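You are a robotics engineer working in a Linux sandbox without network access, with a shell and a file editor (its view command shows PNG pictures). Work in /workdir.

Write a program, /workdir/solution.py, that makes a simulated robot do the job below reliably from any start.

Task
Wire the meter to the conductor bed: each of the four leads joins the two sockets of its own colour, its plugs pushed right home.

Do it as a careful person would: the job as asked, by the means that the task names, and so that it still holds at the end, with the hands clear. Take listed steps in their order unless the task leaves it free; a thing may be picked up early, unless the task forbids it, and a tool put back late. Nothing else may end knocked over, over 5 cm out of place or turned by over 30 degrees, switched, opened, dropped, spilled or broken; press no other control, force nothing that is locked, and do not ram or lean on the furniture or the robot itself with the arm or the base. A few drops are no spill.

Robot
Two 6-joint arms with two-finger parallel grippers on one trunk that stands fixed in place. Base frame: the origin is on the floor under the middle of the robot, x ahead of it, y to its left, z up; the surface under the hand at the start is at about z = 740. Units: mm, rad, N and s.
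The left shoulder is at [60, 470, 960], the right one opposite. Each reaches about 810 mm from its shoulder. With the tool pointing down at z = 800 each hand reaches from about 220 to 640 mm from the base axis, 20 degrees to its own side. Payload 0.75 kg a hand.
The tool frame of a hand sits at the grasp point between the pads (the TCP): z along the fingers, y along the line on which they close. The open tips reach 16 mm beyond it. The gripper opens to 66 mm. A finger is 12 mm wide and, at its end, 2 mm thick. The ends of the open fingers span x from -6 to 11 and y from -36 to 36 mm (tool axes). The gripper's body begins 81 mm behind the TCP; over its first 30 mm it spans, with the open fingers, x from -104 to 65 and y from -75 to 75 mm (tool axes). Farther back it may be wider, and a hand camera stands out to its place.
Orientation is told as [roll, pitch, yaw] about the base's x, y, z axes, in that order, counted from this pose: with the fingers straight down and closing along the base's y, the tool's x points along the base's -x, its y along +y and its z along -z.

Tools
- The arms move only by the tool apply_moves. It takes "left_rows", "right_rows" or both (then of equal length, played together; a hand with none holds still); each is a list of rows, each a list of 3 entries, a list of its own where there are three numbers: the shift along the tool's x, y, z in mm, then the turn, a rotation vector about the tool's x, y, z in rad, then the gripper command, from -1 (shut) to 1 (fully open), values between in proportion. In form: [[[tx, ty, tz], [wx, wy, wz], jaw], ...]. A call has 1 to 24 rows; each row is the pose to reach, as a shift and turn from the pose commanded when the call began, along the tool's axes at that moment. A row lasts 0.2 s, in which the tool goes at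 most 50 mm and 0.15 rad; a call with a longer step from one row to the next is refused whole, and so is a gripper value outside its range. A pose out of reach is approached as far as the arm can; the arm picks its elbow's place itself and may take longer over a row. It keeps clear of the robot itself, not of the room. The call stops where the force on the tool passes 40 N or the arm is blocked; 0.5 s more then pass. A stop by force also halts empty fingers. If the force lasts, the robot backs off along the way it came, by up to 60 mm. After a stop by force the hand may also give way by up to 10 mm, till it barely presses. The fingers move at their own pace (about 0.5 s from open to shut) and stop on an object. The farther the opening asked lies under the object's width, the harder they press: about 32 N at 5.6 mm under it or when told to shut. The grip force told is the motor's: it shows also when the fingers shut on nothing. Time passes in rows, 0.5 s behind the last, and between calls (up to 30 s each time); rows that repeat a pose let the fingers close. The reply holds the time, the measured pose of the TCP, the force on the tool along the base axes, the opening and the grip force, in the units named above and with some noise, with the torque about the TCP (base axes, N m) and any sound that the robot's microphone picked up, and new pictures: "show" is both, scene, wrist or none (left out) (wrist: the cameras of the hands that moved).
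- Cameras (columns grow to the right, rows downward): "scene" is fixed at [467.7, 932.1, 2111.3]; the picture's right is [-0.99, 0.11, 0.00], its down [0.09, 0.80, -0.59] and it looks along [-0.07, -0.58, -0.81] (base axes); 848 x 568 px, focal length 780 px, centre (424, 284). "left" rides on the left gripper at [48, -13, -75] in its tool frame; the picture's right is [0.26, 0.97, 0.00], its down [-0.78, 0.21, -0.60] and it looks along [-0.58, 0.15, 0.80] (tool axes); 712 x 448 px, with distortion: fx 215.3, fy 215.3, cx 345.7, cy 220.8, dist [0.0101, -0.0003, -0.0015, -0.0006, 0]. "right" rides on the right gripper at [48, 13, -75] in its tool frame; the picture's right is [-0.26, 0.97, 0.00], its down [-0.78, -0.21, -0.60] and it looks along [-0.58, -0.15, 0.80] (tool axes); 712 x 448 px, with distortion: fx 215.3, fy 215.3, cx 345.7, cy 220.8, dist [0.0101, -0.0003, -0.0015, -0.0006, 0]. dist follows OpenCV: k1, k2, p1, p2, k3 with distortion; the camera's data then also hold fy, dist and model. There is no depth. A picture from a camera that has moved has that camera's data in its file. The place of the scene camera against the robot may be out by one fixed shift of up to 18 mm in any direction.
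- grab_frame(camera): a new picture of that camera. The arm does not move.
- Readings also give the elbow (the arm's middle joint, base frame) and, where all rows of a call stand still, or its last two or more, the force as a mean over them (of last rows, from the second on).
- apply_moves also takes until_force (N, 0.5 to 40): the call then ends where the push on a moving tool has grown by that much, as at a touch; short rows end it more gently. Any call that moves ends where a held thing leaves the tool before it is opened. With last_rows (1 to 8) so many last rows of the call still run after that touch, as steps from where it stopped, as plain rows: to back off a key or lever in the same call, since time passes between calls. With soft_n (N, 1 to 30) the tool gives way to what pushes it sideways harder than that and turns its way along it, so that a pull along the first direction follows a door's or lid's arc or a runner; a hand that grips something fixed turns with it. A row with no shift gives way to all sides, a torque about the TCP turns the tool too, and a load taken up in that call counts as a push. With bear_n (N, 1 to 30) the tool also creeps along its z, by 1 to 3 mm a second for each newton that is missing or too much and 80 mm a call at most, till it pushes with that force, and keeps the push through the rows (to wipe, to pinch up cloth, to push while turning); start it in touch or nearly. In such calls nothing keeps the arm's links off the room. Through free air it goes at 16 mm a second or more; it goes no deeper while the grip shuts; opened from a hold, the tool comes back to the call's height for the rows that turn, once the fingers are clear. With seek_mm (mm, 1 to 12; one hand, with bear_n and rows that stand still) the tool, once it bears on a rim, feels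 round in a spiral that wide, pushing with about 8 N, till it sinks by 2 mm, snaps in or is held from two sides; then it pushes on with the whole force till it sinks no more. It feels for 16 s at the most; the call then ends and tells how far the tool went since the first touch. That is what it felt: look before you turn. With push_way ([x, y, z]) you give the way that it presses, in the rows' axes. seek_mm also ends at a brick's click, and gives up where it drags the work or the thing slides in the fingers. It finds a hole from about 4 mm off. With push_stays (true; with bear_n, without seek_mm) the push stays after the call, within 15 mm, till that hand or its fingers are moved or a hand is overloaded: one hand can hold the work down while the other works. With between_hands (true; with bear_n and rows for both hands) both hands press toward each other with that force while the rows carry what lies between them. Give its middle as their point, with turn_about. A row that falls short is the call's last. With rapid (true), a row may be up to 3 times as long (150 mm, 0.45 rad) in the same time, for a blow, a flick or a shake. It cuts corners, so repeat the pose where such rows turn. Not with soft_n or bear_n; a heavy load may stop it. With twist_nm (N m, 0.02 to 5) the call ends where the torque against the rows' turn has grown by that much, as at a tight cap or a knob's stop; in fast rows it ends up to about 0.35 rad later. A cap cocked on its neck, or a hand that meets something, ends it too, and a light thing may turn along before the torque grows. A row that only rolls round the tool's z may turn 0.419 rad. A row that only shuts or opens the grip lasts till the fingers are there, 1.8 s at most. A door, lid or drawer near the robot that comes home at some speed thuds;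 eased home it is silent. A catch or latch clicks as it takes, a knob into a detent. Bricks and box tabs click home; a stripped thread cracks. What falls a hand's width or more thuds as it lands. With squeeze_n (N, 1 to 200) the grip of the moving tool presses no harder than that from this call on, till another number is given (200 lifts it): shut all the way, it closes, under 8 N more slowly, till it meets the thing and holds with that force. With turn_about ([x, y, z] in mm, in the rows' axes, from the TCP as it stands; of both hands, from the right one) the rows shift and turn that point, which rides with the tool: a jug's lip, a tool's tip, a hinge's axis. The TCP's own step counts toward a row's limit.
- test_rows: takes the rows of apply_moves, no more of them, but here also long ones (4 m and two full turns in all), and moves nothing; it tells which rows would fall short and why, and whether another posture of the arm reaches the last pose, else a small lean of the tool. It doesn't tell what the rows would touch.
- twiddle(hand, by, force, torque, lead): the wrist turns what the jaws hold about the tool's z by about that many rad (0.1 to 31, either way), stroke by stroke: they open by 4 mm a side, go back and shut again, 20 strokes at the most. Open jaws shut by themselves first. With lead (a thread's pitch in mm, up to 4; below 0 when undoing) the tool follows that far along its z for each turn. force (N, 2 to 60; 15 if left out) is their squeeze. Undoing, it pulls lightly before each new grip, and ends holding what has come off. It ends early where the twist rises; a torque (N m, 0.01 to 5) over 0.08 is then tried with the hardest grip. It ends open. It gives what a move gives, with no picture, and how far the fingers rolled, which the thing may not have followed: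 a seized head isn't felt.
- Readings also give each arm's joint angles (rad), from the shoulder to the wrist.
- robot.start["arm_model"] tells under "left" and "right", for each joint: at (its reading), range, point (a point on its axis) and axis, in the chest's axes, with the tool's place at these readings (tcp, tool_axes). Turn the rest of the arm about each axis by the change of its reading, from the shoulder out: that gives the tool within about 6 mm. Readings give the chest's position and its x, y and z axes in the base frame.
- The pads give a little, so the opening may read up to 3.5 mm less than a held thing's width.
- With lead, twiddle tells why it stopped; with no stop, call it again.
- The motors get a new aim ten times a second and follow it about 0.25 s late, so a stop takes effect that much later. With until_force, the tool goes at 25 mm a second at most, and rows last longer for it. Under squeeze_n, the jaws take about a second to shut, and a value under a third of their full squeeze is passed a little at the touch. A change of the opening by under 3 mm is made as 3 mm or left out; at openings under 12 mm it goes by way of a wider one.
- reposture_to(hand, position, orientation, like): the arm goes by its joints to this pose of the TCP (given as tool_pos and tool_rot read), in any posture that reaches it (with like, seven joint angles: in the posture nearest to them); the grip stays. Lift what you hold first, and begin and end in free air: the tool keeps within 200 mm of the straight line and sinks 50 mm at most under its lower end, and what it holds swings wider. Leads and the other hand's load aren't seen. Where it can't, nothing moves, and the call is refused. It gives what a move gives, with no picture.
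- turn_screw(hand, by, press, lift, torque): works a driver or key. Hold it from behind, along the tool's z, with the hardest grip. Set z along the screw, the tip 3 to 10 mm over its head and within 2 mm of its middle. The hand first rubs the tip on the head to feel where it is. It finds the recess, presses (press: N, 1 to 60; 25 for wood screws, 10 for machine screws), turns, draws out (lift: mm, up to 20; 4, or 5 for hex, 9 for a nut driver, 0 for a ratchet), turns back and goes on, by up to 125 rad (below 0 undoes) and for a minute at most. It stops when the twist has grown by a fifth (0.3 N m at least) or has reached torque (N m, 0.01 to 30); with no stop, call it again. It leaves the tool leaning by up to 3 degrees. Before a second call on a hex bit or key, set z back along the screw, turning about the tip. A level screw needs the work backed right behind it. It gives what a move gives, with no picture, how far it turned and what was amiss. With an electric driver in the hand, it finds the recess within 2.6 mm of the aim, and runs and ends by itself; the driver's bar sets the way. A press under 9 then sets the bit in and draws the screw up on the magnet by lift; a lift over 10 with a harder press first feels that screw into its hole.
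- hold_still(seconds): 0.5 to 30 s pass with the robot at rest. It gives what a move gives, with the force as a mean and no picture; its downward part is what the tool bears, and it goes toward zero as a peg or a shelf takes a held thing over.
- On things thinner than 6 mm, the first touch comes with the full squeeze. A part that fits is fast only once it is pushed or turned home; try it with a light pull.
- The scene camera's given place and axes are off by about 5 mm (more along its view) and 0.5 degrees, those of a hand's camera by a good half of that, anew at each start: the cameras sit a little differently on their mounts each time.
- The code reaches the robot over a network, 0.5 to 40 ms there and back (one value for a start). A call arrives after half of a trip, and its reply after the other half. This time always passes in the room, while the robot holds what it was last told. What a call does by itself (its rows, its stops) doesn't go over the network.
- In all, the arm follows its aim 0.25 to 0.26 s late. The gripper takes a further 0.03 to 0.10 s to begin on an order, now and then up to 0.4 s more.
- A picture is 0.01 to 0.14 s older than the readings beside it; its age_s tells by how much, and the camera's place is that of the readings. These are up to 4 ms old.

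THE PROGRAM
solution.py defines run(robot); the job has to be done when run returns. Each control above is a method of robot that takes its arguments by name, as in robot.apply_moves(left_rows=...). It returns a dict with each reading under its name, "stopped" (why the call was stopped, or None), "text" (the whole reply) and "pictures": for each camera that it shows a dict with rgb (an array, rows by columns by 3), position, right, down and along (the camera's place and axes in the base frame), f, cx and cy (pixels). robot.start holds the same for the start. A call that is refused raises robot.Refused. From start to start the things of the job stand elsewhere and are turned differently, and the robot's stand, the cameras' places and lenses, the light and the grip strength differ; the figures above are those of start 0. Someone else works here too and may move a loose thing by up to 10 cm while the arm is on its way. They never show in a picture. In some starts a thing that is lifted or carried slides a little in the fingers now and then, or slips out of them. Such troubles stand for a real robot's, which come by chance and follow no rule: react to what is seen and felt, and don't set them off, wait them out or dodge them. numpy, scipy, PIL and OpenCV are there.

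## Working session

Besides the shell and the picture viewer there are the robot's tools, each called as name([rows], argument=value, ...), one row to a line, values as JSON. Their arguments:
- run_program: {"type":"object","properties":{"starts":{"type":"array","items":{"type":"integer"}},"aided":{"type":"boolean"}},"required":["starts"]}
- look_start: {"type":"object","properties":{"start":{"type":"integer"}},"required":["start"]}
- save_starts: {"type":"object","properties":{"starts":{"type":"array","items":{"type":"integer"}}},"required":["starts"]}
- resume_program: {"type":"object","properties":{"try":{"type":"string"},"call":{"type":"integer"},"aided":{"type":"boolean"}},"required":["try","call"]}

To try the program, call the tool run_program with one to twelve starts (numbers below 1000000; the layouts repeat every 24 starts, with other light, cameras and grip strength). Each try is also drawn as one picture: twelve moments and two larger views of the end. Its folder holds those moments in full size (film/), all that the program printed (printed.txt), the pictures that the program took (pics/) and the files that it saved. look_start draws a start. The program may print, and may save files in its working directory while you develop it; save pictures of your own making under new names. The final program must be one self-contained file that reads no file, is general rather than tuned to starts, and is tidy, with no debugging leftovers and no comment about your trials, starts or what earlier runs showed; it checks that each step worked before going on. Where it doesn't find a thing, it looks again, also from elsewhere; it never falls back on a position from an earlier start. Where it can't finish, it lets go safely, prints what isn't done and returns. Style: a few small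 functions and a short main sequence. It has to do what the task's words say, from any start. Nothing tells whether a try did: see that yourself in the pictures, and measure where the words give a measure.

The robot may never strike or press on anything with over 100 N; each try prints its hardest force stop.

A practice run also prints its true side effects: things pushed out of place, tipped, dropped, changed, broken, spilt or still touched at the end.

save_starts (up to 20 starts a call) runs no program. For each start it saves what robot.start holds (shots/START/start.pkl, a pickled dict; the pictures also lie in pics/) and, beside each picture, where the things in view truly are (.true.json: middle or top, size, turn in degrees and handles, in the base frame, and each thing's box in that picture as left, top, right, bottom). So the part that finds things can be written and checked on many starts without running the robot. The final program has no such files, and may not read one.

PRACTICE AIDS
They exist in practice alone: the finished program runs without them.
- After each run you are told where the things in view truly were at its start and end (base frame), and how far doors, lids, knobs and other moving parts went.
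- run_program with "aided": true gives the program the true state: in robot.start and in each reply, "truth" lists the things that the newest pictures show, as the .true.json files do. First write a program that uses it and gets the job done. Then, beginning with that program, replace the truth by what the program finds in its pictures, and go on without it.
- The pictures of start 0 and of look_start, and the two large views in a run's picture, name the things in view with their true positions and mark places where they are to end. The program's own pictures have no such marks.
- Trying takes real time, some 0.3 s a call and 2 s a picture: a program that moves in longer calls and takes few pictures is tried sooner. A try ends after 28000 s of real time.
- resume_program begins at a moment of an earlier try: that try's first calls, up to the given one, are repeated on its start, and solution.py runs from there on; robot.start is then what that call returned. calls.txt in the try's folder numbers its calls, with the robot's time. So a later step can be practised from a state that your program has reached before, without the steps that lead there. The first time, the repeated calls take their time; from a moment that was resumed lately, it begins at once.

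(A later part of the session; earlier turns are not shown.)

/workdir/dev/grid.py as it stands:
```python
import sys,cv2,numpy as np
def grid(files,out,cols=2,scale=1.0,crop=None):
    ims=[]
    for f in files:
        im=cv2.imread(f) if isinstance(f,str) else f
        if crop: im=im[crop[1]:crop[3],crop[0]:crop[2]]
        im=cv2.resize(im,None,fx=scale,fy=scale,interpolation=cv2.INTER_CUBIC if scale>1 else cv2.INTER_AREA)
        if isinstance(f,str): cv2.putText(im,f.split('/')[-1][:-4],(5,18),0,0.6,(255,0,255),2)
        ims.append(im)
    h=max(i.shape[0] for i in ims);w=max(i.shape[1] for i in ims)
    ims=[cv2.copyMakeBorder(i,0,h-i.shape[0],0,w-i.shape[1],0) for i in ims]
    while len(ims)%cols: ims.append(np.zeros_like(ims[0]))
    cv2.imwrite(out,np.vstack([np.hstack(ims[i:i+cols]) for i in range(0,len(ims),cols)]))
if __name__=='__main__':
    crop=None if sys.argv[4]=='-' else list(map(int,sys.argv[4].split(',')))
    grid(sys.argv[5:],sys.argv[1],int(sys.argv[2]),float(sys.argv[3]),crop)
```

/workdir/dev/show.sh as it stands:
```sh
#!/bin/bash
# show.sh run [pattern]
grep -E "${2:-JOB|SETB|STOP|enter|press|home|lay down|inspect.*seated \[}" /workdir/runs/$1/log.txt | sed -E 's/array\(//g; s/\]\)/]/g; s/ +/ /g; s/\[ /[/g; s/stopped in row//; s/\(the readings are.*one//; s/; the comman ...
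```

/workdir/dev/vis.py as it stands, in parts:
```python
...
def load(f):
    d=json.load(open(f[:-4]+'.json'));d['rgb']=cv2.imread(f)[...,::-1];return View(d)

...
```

View /workdir/view/a.png

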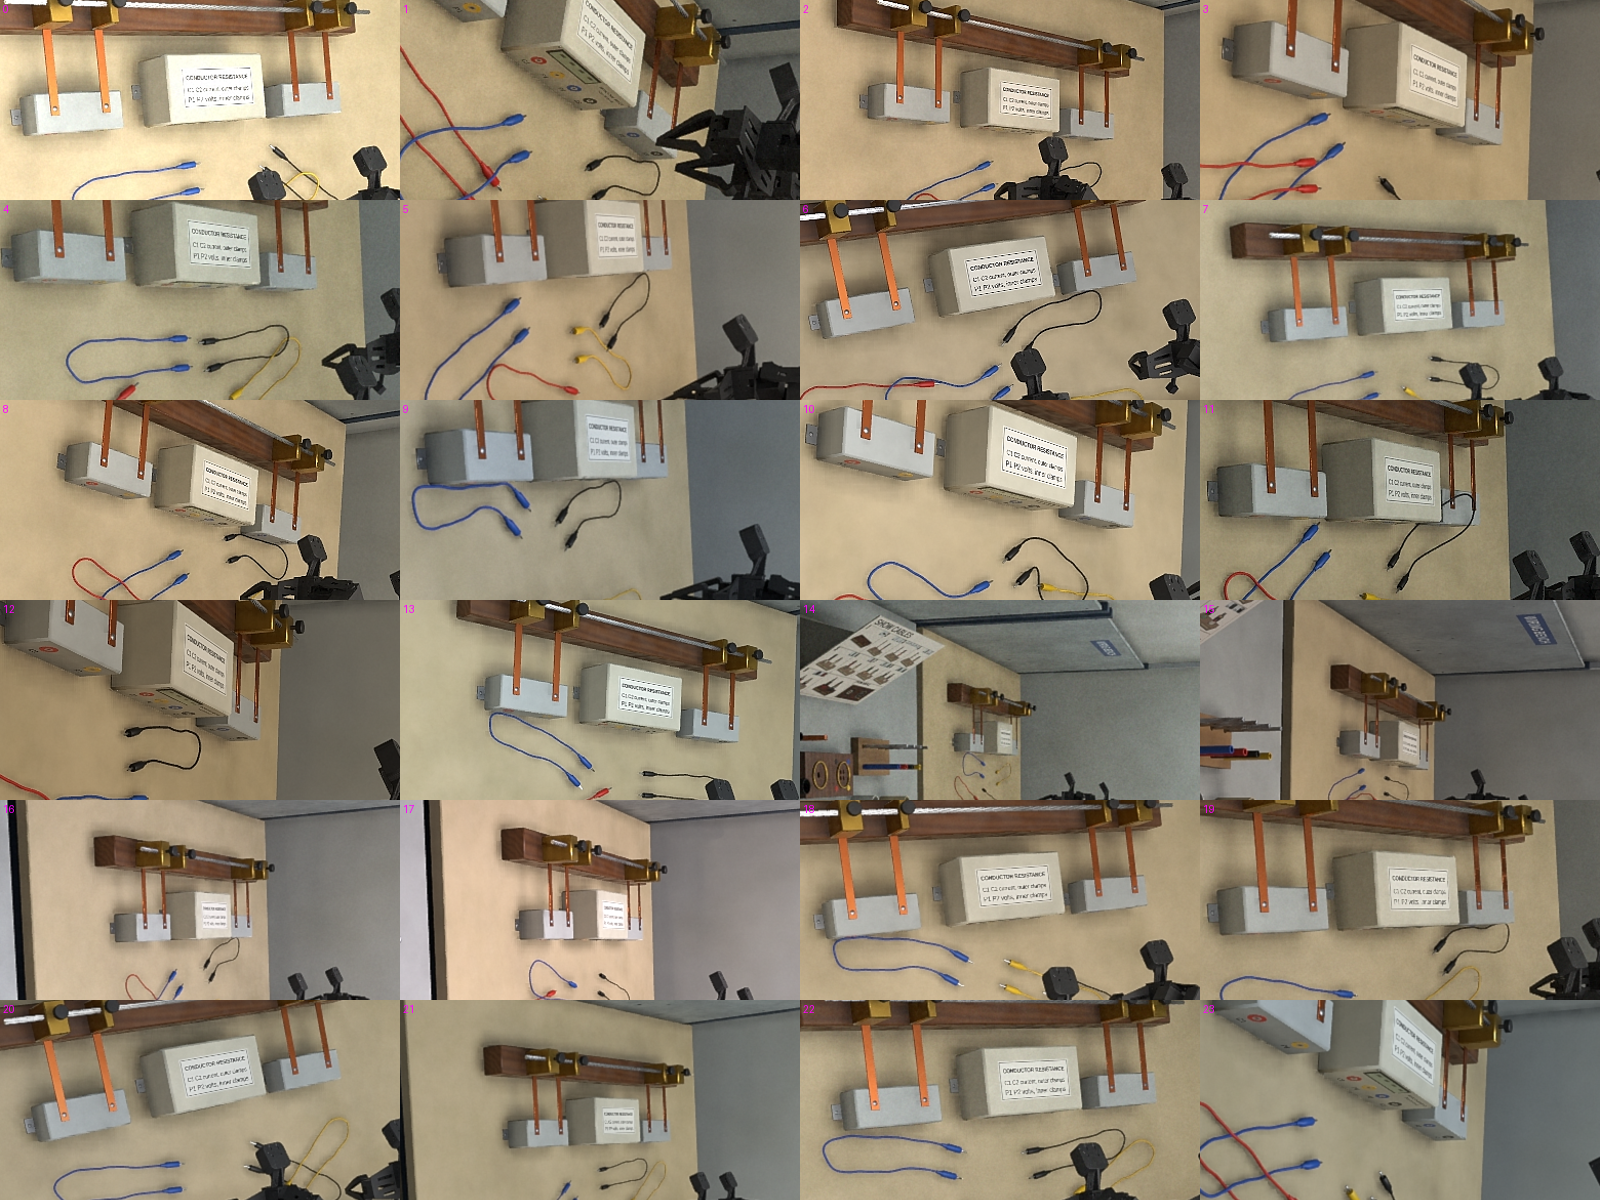

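```bash
cd /workdir && python3 - <<'E'
import pickle,numpy as np,cv2,sys
sys.path.insert(0,'dev')
from grid import grid
ims=[]
for s in range(24):
    d=pickle.load(open(f'shots/{s}/start.pkl','rb'))
    c=d['pictures']['scene']
    M=np.array([c['right'],c['down'],c['along']])
    ys=np.arange(520,-520,-2.0); xs=np.arange(760,380,-2.0)
    X,Y=np.meshgrid(xs,ys,indexing='ij')
    P=np.stack([X,Y,np.full_like(X,815)],-1)-np.array(c['position'])
    A=P@M.T
    u=(A[...,0]/A[...,2]*c['f']+c['cx']).astype(np.float32); v=(A[...,1]/A[...,2]*c['f']+c['cy']).astype(np.float32)
    im=cv2.remap(np.ascontiguousarray(c['rgb'][...,::-1]),u,v,cv2.INTER_LINEAR)
    for x in (450,500,550): cv2.line(im,(0,int((760-x)/2)),(519,int((760-x)/2)),(255,0,255) if x==500 else (0,200,0),1)
    for y in (-400,0,400): cv2.line(im,(int((520-y)/2),0),(int((520-y)/2),190),(255,0,255),1)
    cv2.putText(im,str(s),(3,18),0,.6,(0,0,255),2)
    ims.append(im)
grid(ims,'view/a.png',3,1.0)
E
```

```text
(no output)
```

View /workdir/view/a.png

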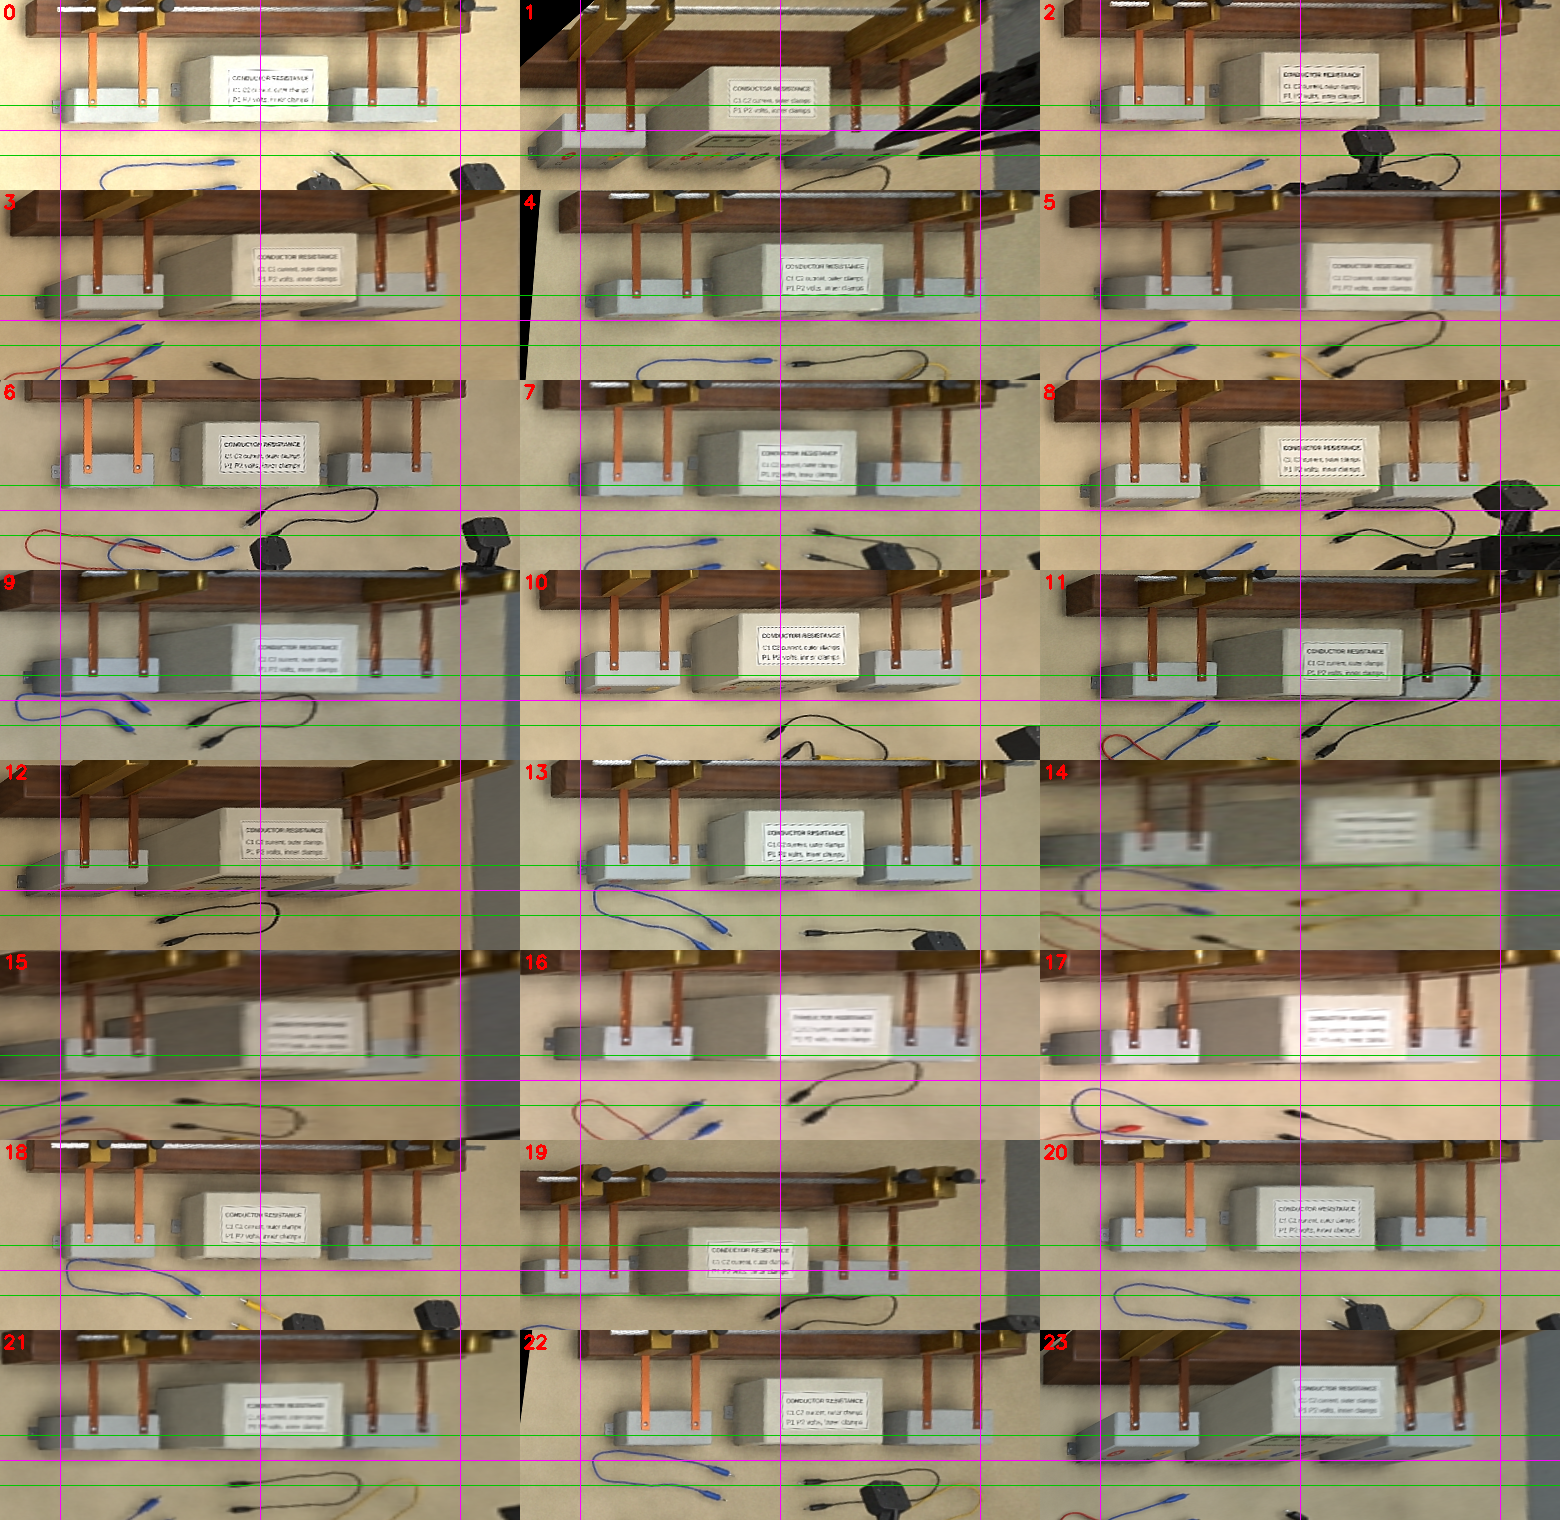

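```bash
cd /workdir && dev/show.sh 019_start1 "JOB|SETB|STOP|enter|sight|home|inspect" 230 | head -75; cat dev/t13.py dev/e5.py dev/build.py
```

```text
8 inspect left red [475.87 140.3 777.83] seated None ring ([471.04, 141.57, 776.94], [0.98, 0.16, -0.07], [1. , 1. , -0.09]) 
10 inspect left yellow [483.95 91.67 782.25] seated None ring ([471.33, 89.08, 777.35], [0.99, 0.16, -0.06], [1. , 1. , -0.12]) 
11 inspect left blue [489.89 44.42 788.57] seated None ring ([471.5 , 37.06, 777.64], [0.98, 0.16, -0.08], [1. , 0.94, -0.14]) 
13 inspect left black [498.24 -4.19 792.63] seated None ring ([472.11, -14.81, 778.52], [0.98, 0.15, -0.09], [1. , 1. , -0.11]) 
23 inspect right black [462.84 -284.41 777.79] seated None ring ([469.89, -287.97, 782.4 ], [1. , -0.09, -0.03], [1. , 1. , 0.02]) 
25 inspect right blue [471.27 -187.07 780.44] seated None ring ([471.81, -186.98, 781.48], [0.99, -0.08, -0.07], [1. , 1. , 0.09]) 
34 inspect left yellow [471.07 302.66 775.98] seated None ring ([470.42, 298.29, 779.97], [0.98, 0.18, -0.02], [1. , 1. , -0.12]) 
84 JOB left blue [393.28 89.18 746.2 ] -> [471.5 37.06 777.64]
108 sight 45 0 held [16.38 0.26 0.32 0. 0.01 0.96 0.85] ring [469.71 46.43 774.6 ] [1. 1. -0.2] tip-ring [-43.39 -17.9 7.66] [-0. 0.01 -0.01] ([404.0, 13.0, 787.0], 90)
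109 sight 20 0 held [16.38 0.13 0.25 0. 0.01 0.96 0.84] ring [473.85 43.7 776.41] [1. 0.66 -0.13] tip-ring [-22.97 0.23 -1.03] [-0. 0.01 -0.01] ([428.0, 29.0, 780.0], 90)
115 enter [0. -1.] [-0.4 -0.8 -0.32] [-0.14 -1.19 -0.42] [-0. -1.57 -0.72] [-13.2, -1.8, 5.8] ([451.0, 28.0, 781.0], 91)
122 enter [0.5 -2.5] [-0.11 0.5 -2.15] [0.02 -0.19 -2.66] [0.17 -0.41 -2.69] [-20.9, 10.2, 4.5] ([451.0, 29.0, 779.0], 90)
128 enter [1.5 0. ] [-0.43 0.69 0.37] [-0.27 0.37 0.2 ] [0.25 0.05 0.13] [-10.4, -5.7, 4.3] ([451.0, 30.0, 782.0], 90)
134 enter [0. 3.] [-0.87 -0.65 3.94] [-0.48 -1.45 3.81] [-0.12 -1.83 3.7 ] [-14.4, 0.0, 5.4] ([451.0, 28.0, 785.0], 91)
137 sight 45 0 held [16.29 0.15 -0.38 -0. 0.02 0.96 0.85] ring [471.39 46.58 774.92] [1. 0.91 -0.2 ] tip-ring [-41.29 -8.72 4.06] [-0. 0.02 0.01] ([407.0, 22.0, 784.0], 91)
139 sight 20 0 held [16.83 0.15 0.24 0. 0.02 0.96 0.84] ring [473.03 42.83 777.3 ] [1. 0.6 -0.14] tip-ring [-19.7 2.52 0.01] [-0. 0.02 -0. ] ([430.0, 30.0, 782.0], 91)
146 enter [0. -1.] [0.88 -1.04 -0.82] [1.65 -2.35 -0.76] [4.73 -3.91 -0.56] [11.3 -5.24 -0.49] [-6.5, -11.3, 1.1] ([461.0, 26.0, 782.0], 91)
150 home [16.41 -5.88 -0.67] 32.3 ([467.0, 25.0, 782.0], 91)
154 inspect left blue [473.03 42.83 777.3 ] seated [469.87 41.81 775.64 0.14 -0.08 1.99 0.96 1. ] ring None ([467.0, 25.0, 782.0], 90)
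159 JOB right black [341.09 -137.15 746.2 ] -> [472.11 -14.81 778.52]
170 inspect right black [472.11 -14.81 778.52] seated [451.97 -26.34 815.45 0.06 -0.09 4.43 0.31 0.67] ring ([471.4 , -31.87, 782.79], [1. , -0.06, -0.06], [1. , 0.99, 0. ]) 
189 sight 45 0 held [16.11 -0.17 1.2 -0.04 -0. 0.81 0.85] ring [470.63 -33.31 782.6 ] [1. 0.84 -0. ] tip-ring [-45.28 5.24 3.34] [-0. -0. -0.] ([404.0, -23.0, 784.0], 89)
190 sight 20 0 held [16.65 -0.08 1.02 -0.04 0.01 0.85 0.82] ring [471.29 -31.69 783.82] [1. 0.67 -0.01] tip-ring [-19.71 0.32 -0.5 ] [0. 0.01 -0. ] ([430.0, -27.0, 782.0], 89)
198 enter [0. -1.] [1.02 1.39 -0.63] [3.45 1.47 -0.62] [6.6 1.69 -0.48] [10.84 1.9 -0.3 ] [-13.0, 2.5, 0.6] ([460.0, -26.0, 782.0], 89)
205 home [17.6 2.64 0.01] 31.9 ([467.0, -25.0, 782.0], 90)
209 inspect right black [471.29 -31.69 783.82] seated [469.03 -31.58 783.76 -0.07 -0.05 1.33 0.9 0.86] ring None ([467.0, -25.0, 782.0], 90)
214 JOB right black [443.7 -105.63 746.2 ] -> [469.89 -287.97 782.4 ]
230 sight 45 0 held [16.8 0.04 0.17 -0.02 -0. 0.73 0.87] ring [470.46 -289.79 782.32] [1. 0.81 -0.04] tip-ring [-45.5 6.53 0.08] [0. 0. 0.02] ([404.0, -276.0, 782.0], 89)
231 sight 20 0 held [16.74 0.29 0.1 -0.03 0.02 0.73 0.85] ring [470.31 -287.76 782.99] [1. 0.61 -0.01] tip-ring [-20.54 -0.48 -0.76] [0. 0.01 0.01] ([429.0, -282.0, 782.0], 88)
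239 enter [0. -1.] [0.91 0.37 -1.03] [2.03 0.33 -0.65] [5.2 2.65 0.28] [8.67 2.59 0.51] [-15.3, -2.4, -2.3] ([458.0, -280.0, 783.0], 87)
249 home [11.68 3.09 0.52] 31.3 ([461.0, -280.0, 783.0], 87)
253 inspect right black [470.31 -287.76 782.99] seated [464.3 -286.86 783.34 -0.09 0.02 26.73 0.65 0.75] ring None ([460.0, -280.0, 781.0], 92)
254 inspect right black [490.92 -289.29 783.87] seated [477.22 -287.16 782.44 -0.18 -0.03 -5.41 0.59 0.75] ring ([471.28, -285.84, 782.91], [1. , -0.09, -0.05], [0.74, 0.7 , 0.04]) 
260 JOB right blue [363.6 88.77 746.2 ] -> [471.81 -186.98 781.48]
277 sight 45 0 held [15.75 -0.14 0.07 0.01 0.01 0.96 0.84] ring [471.71 -189.96 781.4 ] [1. 0.9 -0. ] tip-ring [-46.68 6.43 1.92] [0. 0.01 0.01] ([403.0, -177.0, 783.0], 87)
278 sight 20 0 held [15.35 -0.23 1.1 0.03 0.01 0.92 0.81] ring [473.4 -188.34 781.72] [1. 0.65 0.03] tip-ring [-23.16 -0.54 0.9 ] [-0. 0.01 -0.03] ([429.0, -182.0, 783.0], 87)
284 enter [0. -1.] [-1.04 1.18 -0.8 ] [-0.98 1.33 -0.87] [-0.59 1.54 -0.97] [-21.0, -6.2, 6.1] ([451.0, -181.0, 782.0], 86)
291 enter [-0.5 -3. ] [-0.64 0.25 -4.87] [-0.36 0.5 -5.27] [-0.09 0.42 -5.37] [-21.0, -5.6, 4.3] ([451.0, -182.0, 777.0], 86)
297 enter [-1. -2.5] [-0.74 -0.72 -3.43] [-0.58 -0.46 -3.87] [-0.43 -0.4 -4.14] [-21.0, -7.0, 2.8] ([451.0, -183.0, 778.0], 86)
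303 enter [-1. 0.5] [-1.16 -1.26 -0.93] [-0.94 -1.2 -1.13] [-0.85 -1.16 -1.5 ] [-17.7, -1.8, 5.0] ([451.0, -183.0, 781.0], 86)
306 sight 45 0 held [15.18 -0.27 0.93 0.04 -0. 0.96 0.84] ring [472.93 -189.67 781.67] [1. 0.71 0.05] tip-ring [-42.39 3.8 5.06] [-0. -0.01 -0.02] ([409.0, -179.0, 787.0], 87)
307 sight 20 0 held [15.61 -0.14 0.55 0.01 0. 0.88 0.78] ring [474.4 -188.45 781.43] [1. 0.68 0.06] tip-ring [-19.69 0.39 0.24] [0. -0. 0.03] ([433.0, -181.0, 781.0], 88)
313 enter [0. -1.] [-1.14 0.78 -1.45] [-0.94 0.86 -1.72] [-0.75 0.88 -1.99] [-15.9, -2.1, 2.4] ([451.0, -181.0, 779.0], 88)
321 enter [0. 1.] [-0.27 1.19 0.92] [1.96 1.66 1.62] [4.09 1.89 1.32] [7.73 2.08 1.42] [-17.9, -3.6, 0.7] ([460.0, -181.0, 783.0], 88)
331 home [14.48 3.03 1.19] 31.7 ([467.0, -180.0, 782.0], 89)
335 inspect right blue [474.4 -188.45 781.43] seated [469.59 -187.04 782.49 -0.07 -0.07 2.44 0.98 1. ] ring None ([467.0, -180.0, 782.0], 89)
340 JOB right yellow [301.75 8.64 746.2 ] -> [471.33 89.08 777.35]
345 inspect right yellow [471.33 89.08 777.35] seated None ring ([472.96, 68.64, 782.66], [1. , -0.05, -0.09], [1. , 1. , 0.05]) 
361 sight 45 0 held [14.9 -0.42 0.76 -0. 0.02 0.89 0.84] ring [474.47 66.43 781.26] [1. 0.85 0.02] tip-ring [-46.05 4.25 5.93] [0. 0.02 0.01] ([406.0, 76.0, 785.0], 88)
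363 sight 20 0 held [15.28 -0.41 0.6 -0.01 0.02 0.93 0.78] ring [475.66 67.88 782.3 ] [1. 0.7 0.07] tip-ring [-19.53 -0.13 0.62] [0. 0.02 0.02] ([433.0, 73.0, 781.0], 89)
369 enter [0. -1.] [-1.83 1.96 -1.39] [-1.7 2.66 -1.67] [-1.57 2.8 -2.17] [-14.3, -3.2, 4.7] ([451.0, 76.0, 779.0], 88)
377 enter [-0.5 -1. ] [-1.47 1.02 0.77] [-0.09 1.05 2.22] [2.76 1.28 1.9 ] [6.95 1.71 2.1 ] [-13.3, 0.1, -0.6] ([460.0, 74.0, 783.0], 88)
379 STOP  3 (right hand): the force on the tool passed its limit at 40 N  [450.1 67.4 797.6]
380 STOP  4 (right hand): the force on the tool passed its limit at 40 N  [451.3 68.2 797.5]
382 STOP  5 (right hand): the force on the tool passed its limit at 40 N  [451.7 68.7 796.5]
383 STOP  5 (right hand): the force on the tool passed its limit at 40 N  [452.1 69.2 795.9]
386 home [9.96 3.36 0.62] 32.0 ([463.0, 76.0, 782.0], 90)
390 inspect right yellow [475.66 67.88 782.3 ] seated [467.14 68.17 782.43 -0.04 -0.08 8.15 1. 0.95] ring None ([462.0, 75.0, 782.0], 91)
392 inspect right yellow [475.25 67.83 781.77] seated [467.1 68.72 782.09 -0.04 -0.08 8.35 1. 0.96] ring None ([462.0, 75.0, 782.0], 91)
400 home [11.98 1.01 2.21] 32.3 ([467.0, 75.0, 782.0], 89)
404 inspect right yellow [475.41 68.38 781.45] seated [470.12 68.36 781.88 -0.05 -0.09 4.81 0.96 0.97] ring None ([467.0, 75.0, 782.0], 90)
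410 JOB left red [277.31 123.56 746.2 ] -> [471.04 141.57 776.94]
432 sight 45 0 held [14.34 0.13 -0.4 -0.05 0.01 1. 0.88] ring [469.96 147.02 776.66] [1. 0.98 -0.11] tip-ring [-44.12 -13.8 4.15] [-0. 0. -0.02] ([403.0, 119.0, 785.0], 89)
434 sight 20 0 held [14.57 0.23 0.14 -0.04 0.01 1. 0.87] ring [473.38 143.79 777.82] [1. 0.64 -0.06] tip-ring [-23.18 0.28 0.07] [-0. 0.01 -0.02] ([428.0, 129.0, 782.0], 90)
440 enter [0. -1.] [0.48 -0.1 -0.83] [0.8 0.29 -1.09] [1. -0.18 -1.13] [-21.9, 6.9, 4.4] ([451.0, 130.0, 781.0], 90)
446 enter [-0.5 1.5] [0.39 -0.3 0.91] [0.54 -0.6 0.77] [0.7 -0.85 0.61] [-17.9, 4.2, 2.5] ([451.0, 129.0, 783.0], 90)
452 enter [0. -4.] [0.85 -0.56 -4.1 ] [1.03 -1.17 -4.29] [1.19 -1.31 -4.52] [-14.6, 0.7, 3.9] ([451.0, 129.0, 778.0], 90)
459 enter [1.5 -3.5] [1.12 0.64 -4.06] [1.33 0.38 -4.26] [1.55 0.67 -4.72] [-19.2, 5.1, 3.7] ([451.0, 131.0, 778.0], 89)
461 sight 45 0 held [14.2 0.41 0.12 -0.04 0.01 1. 0.87] ring [470.69 147.31 776.57] [1. 0.95 -0.13] tip-ring [-42.16 -10.98 4.59] [-0. 0.01 -0.01] ([406.0, 121.0, 785.0], 90)
463 sight 20 0 held [14.16 0.33 -0.31 -0.06 0.01 1. 0.86] ring [472.96 143.45 777.98] [1. 0.7 -0.07] tip-ring [-21.1 -0.08 -0.27] [-0. 0.01 0.01] ([429.0, 128.0, 782.0], 91)
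469 enter [0. -1.] [1.16 1.17 -1.1 ] [1.32 1.1 -1.37] [1.56 0.82 -1.53] [-21.6, 6.9, 2.6] ([451.0, 130.0, 781.0], 90)
475 enter [-0.5 1. ] [0.7 -0.63 0.6 ] [0.85 -0.78 0.33] [1.04 -1.04 0.2 ] [-17.3, 3.8, 4.0] ([451.0, 128.0, 783.0], 90)
482 enter [-1. -3.] [0.87 -1.3 -3.34] [0.96 -1.73 -3.57] [1.17 -1.86 -3.97] [-16.9, 2.4, 1.8] ([451.0, 128.0, 778.0], 90)
488 enter [1. -4.] [1.18 1.18 -4.07] [1.34 1.13 -4.23] [1.81 1.02 -4.69] [-20.7, 7.5, 3.2] ([451.0, 131.0, 778.0], 90)
490 sight 45 0 held [14.42 0.4 -0.06 -0.05 0.01 1. 0.87] ring [470.76 147.33 776.66] [1. 0.95 -0.12] tip-ring [-42.12 -11.59 5.28] [-0. 0. 0.01] ([406.0, 121.0, 786.0], 91)
import re,numpy as np,sys
np.set_printoptions(precision=2,suppress=True,linewidth=200)
rows=[];job=None
def flush():
    global rows
    if rows:
        r=np.array(rows);print(job,len(r),'hole implied',r[:,:3].mean(0),'sd',r[:,:3].std(0),'tilt',r[:,3].mean().round(1),'held',r[:,4:].mean(0))
    rows=[]
for l in open(sys.argv[1]):
    if 'JOB' in l: flush();job=l.split('[')[0]
    if 'sight 20' in l:
        try:
            held=np.array(re.search(r'held \[(.*?)\]',l)[1].split(),float)
            d=np.array(re.search(r'tip-ring \[(.*?)\]',l)[1].split(),float)
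            c,t=eval(l[l.rindex('(['):])
        except Exception as e: continue
        tip=np.array(c)+[24,0,24*np.sin(np.radians(t-90))]
        rows.append(np.r_[tip-d,t,held[:5]])
flush()
def resume(robot,side,jaw=0):
    st=pickle.load(open('/workdir/shots/0/start.pkl','rb'))
    for k in('arm_model','chest position'): robot.start.setdefault(k,st[k])
    arms = left, right = Arm(robot, "left"), Arm(robot, "right")
    left.other, right.other = right, left
    left.offset,right.offset=np.array([-0.12,0.22,0.03]),np.array([-0.66,-0.4,4.42])
    a=left if side=='left' else right;a.other.parked=True;a.jaw=jaw;a.aim=a.q-a.lag(a.q);a.note(robot.start);return a
def run(robot):
    side='left' if robot.start['left_tool_pos'][0]>440 else 'right'
    arm=resume(robot,side);y=arm.p[1]
    socket=Thing('blue',np.array([522,-23.,784]),heading(0)) if side=='left' else Thing('black',np.array([519,-63.,788]),heading(0)) if y>-100 else Thing('blue',np.array([520,-218.,787]),heading(0))
    arm.send([arm.aim],"wrist");held=held_plug(arm.view(),socket.colour);R=arm.R
    def tip(): return arm.p + arm.R @ (held.at + PIN * held.way) - socket.at
    def st(n): log('   ',n,tip(),arm.reply[side+'_force'],arm.reply[side+'_grasp_force'],{k:v for k,v in arm.reply.items() if 'sound' in k or 'hear' in k},truth(arm,socket.colour,socket.at))
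    def press(f):
        J = arm.pose(arm.q)[2]
        motion = np.linalg.solve(J, np.r_[socket.way*np.sign(f), 0, 0, 0])
        aim = arm.q - arm.lag(arm.q, np.clip(2000 * motion, -1, 1)) + GIVE * (J[:3].T @ socket.way*f)
        arm.send(list(np.linspace(arm.aim, aim, 4)[1:]) + [aim] * 2,'wrist' if f in(12,20,28) else 'none');st(f)
    for s,h in((0,-2),(0,-2),(0,-2),(0,-2)):
        log('==',s,h)
        arm.go(pin_at(held,socket,R,30),R,6)
        held = sight(arm, held, socket, R, 20, (0, 4, -4))
        arm.go(pin_at(held, socket, R, 5, s, h), R, 5);st('near')
        arm.go(pin_at(held, socket, R, -1, s, h), R, 3);st('touch')
        press(6);press(12)
        if tip()[0]>4:
            try:
                for f in(16,18,20,22,24,26,28,31,34): press(f)
            except Setback: st('stop')
            arm.relax();st('relax')
        arm.relax();st('relax')
    log(arm.reply['text'],list(arm.reply))
import sys
s=open('/workdir/dev/main.py').read()
if 'final' in sys.argv: s=''.join(l for l in s.splitlines(True) if not l.rstrip().endswith('#DBG'))
open('/workdir/solution.py','w').write(s)
```

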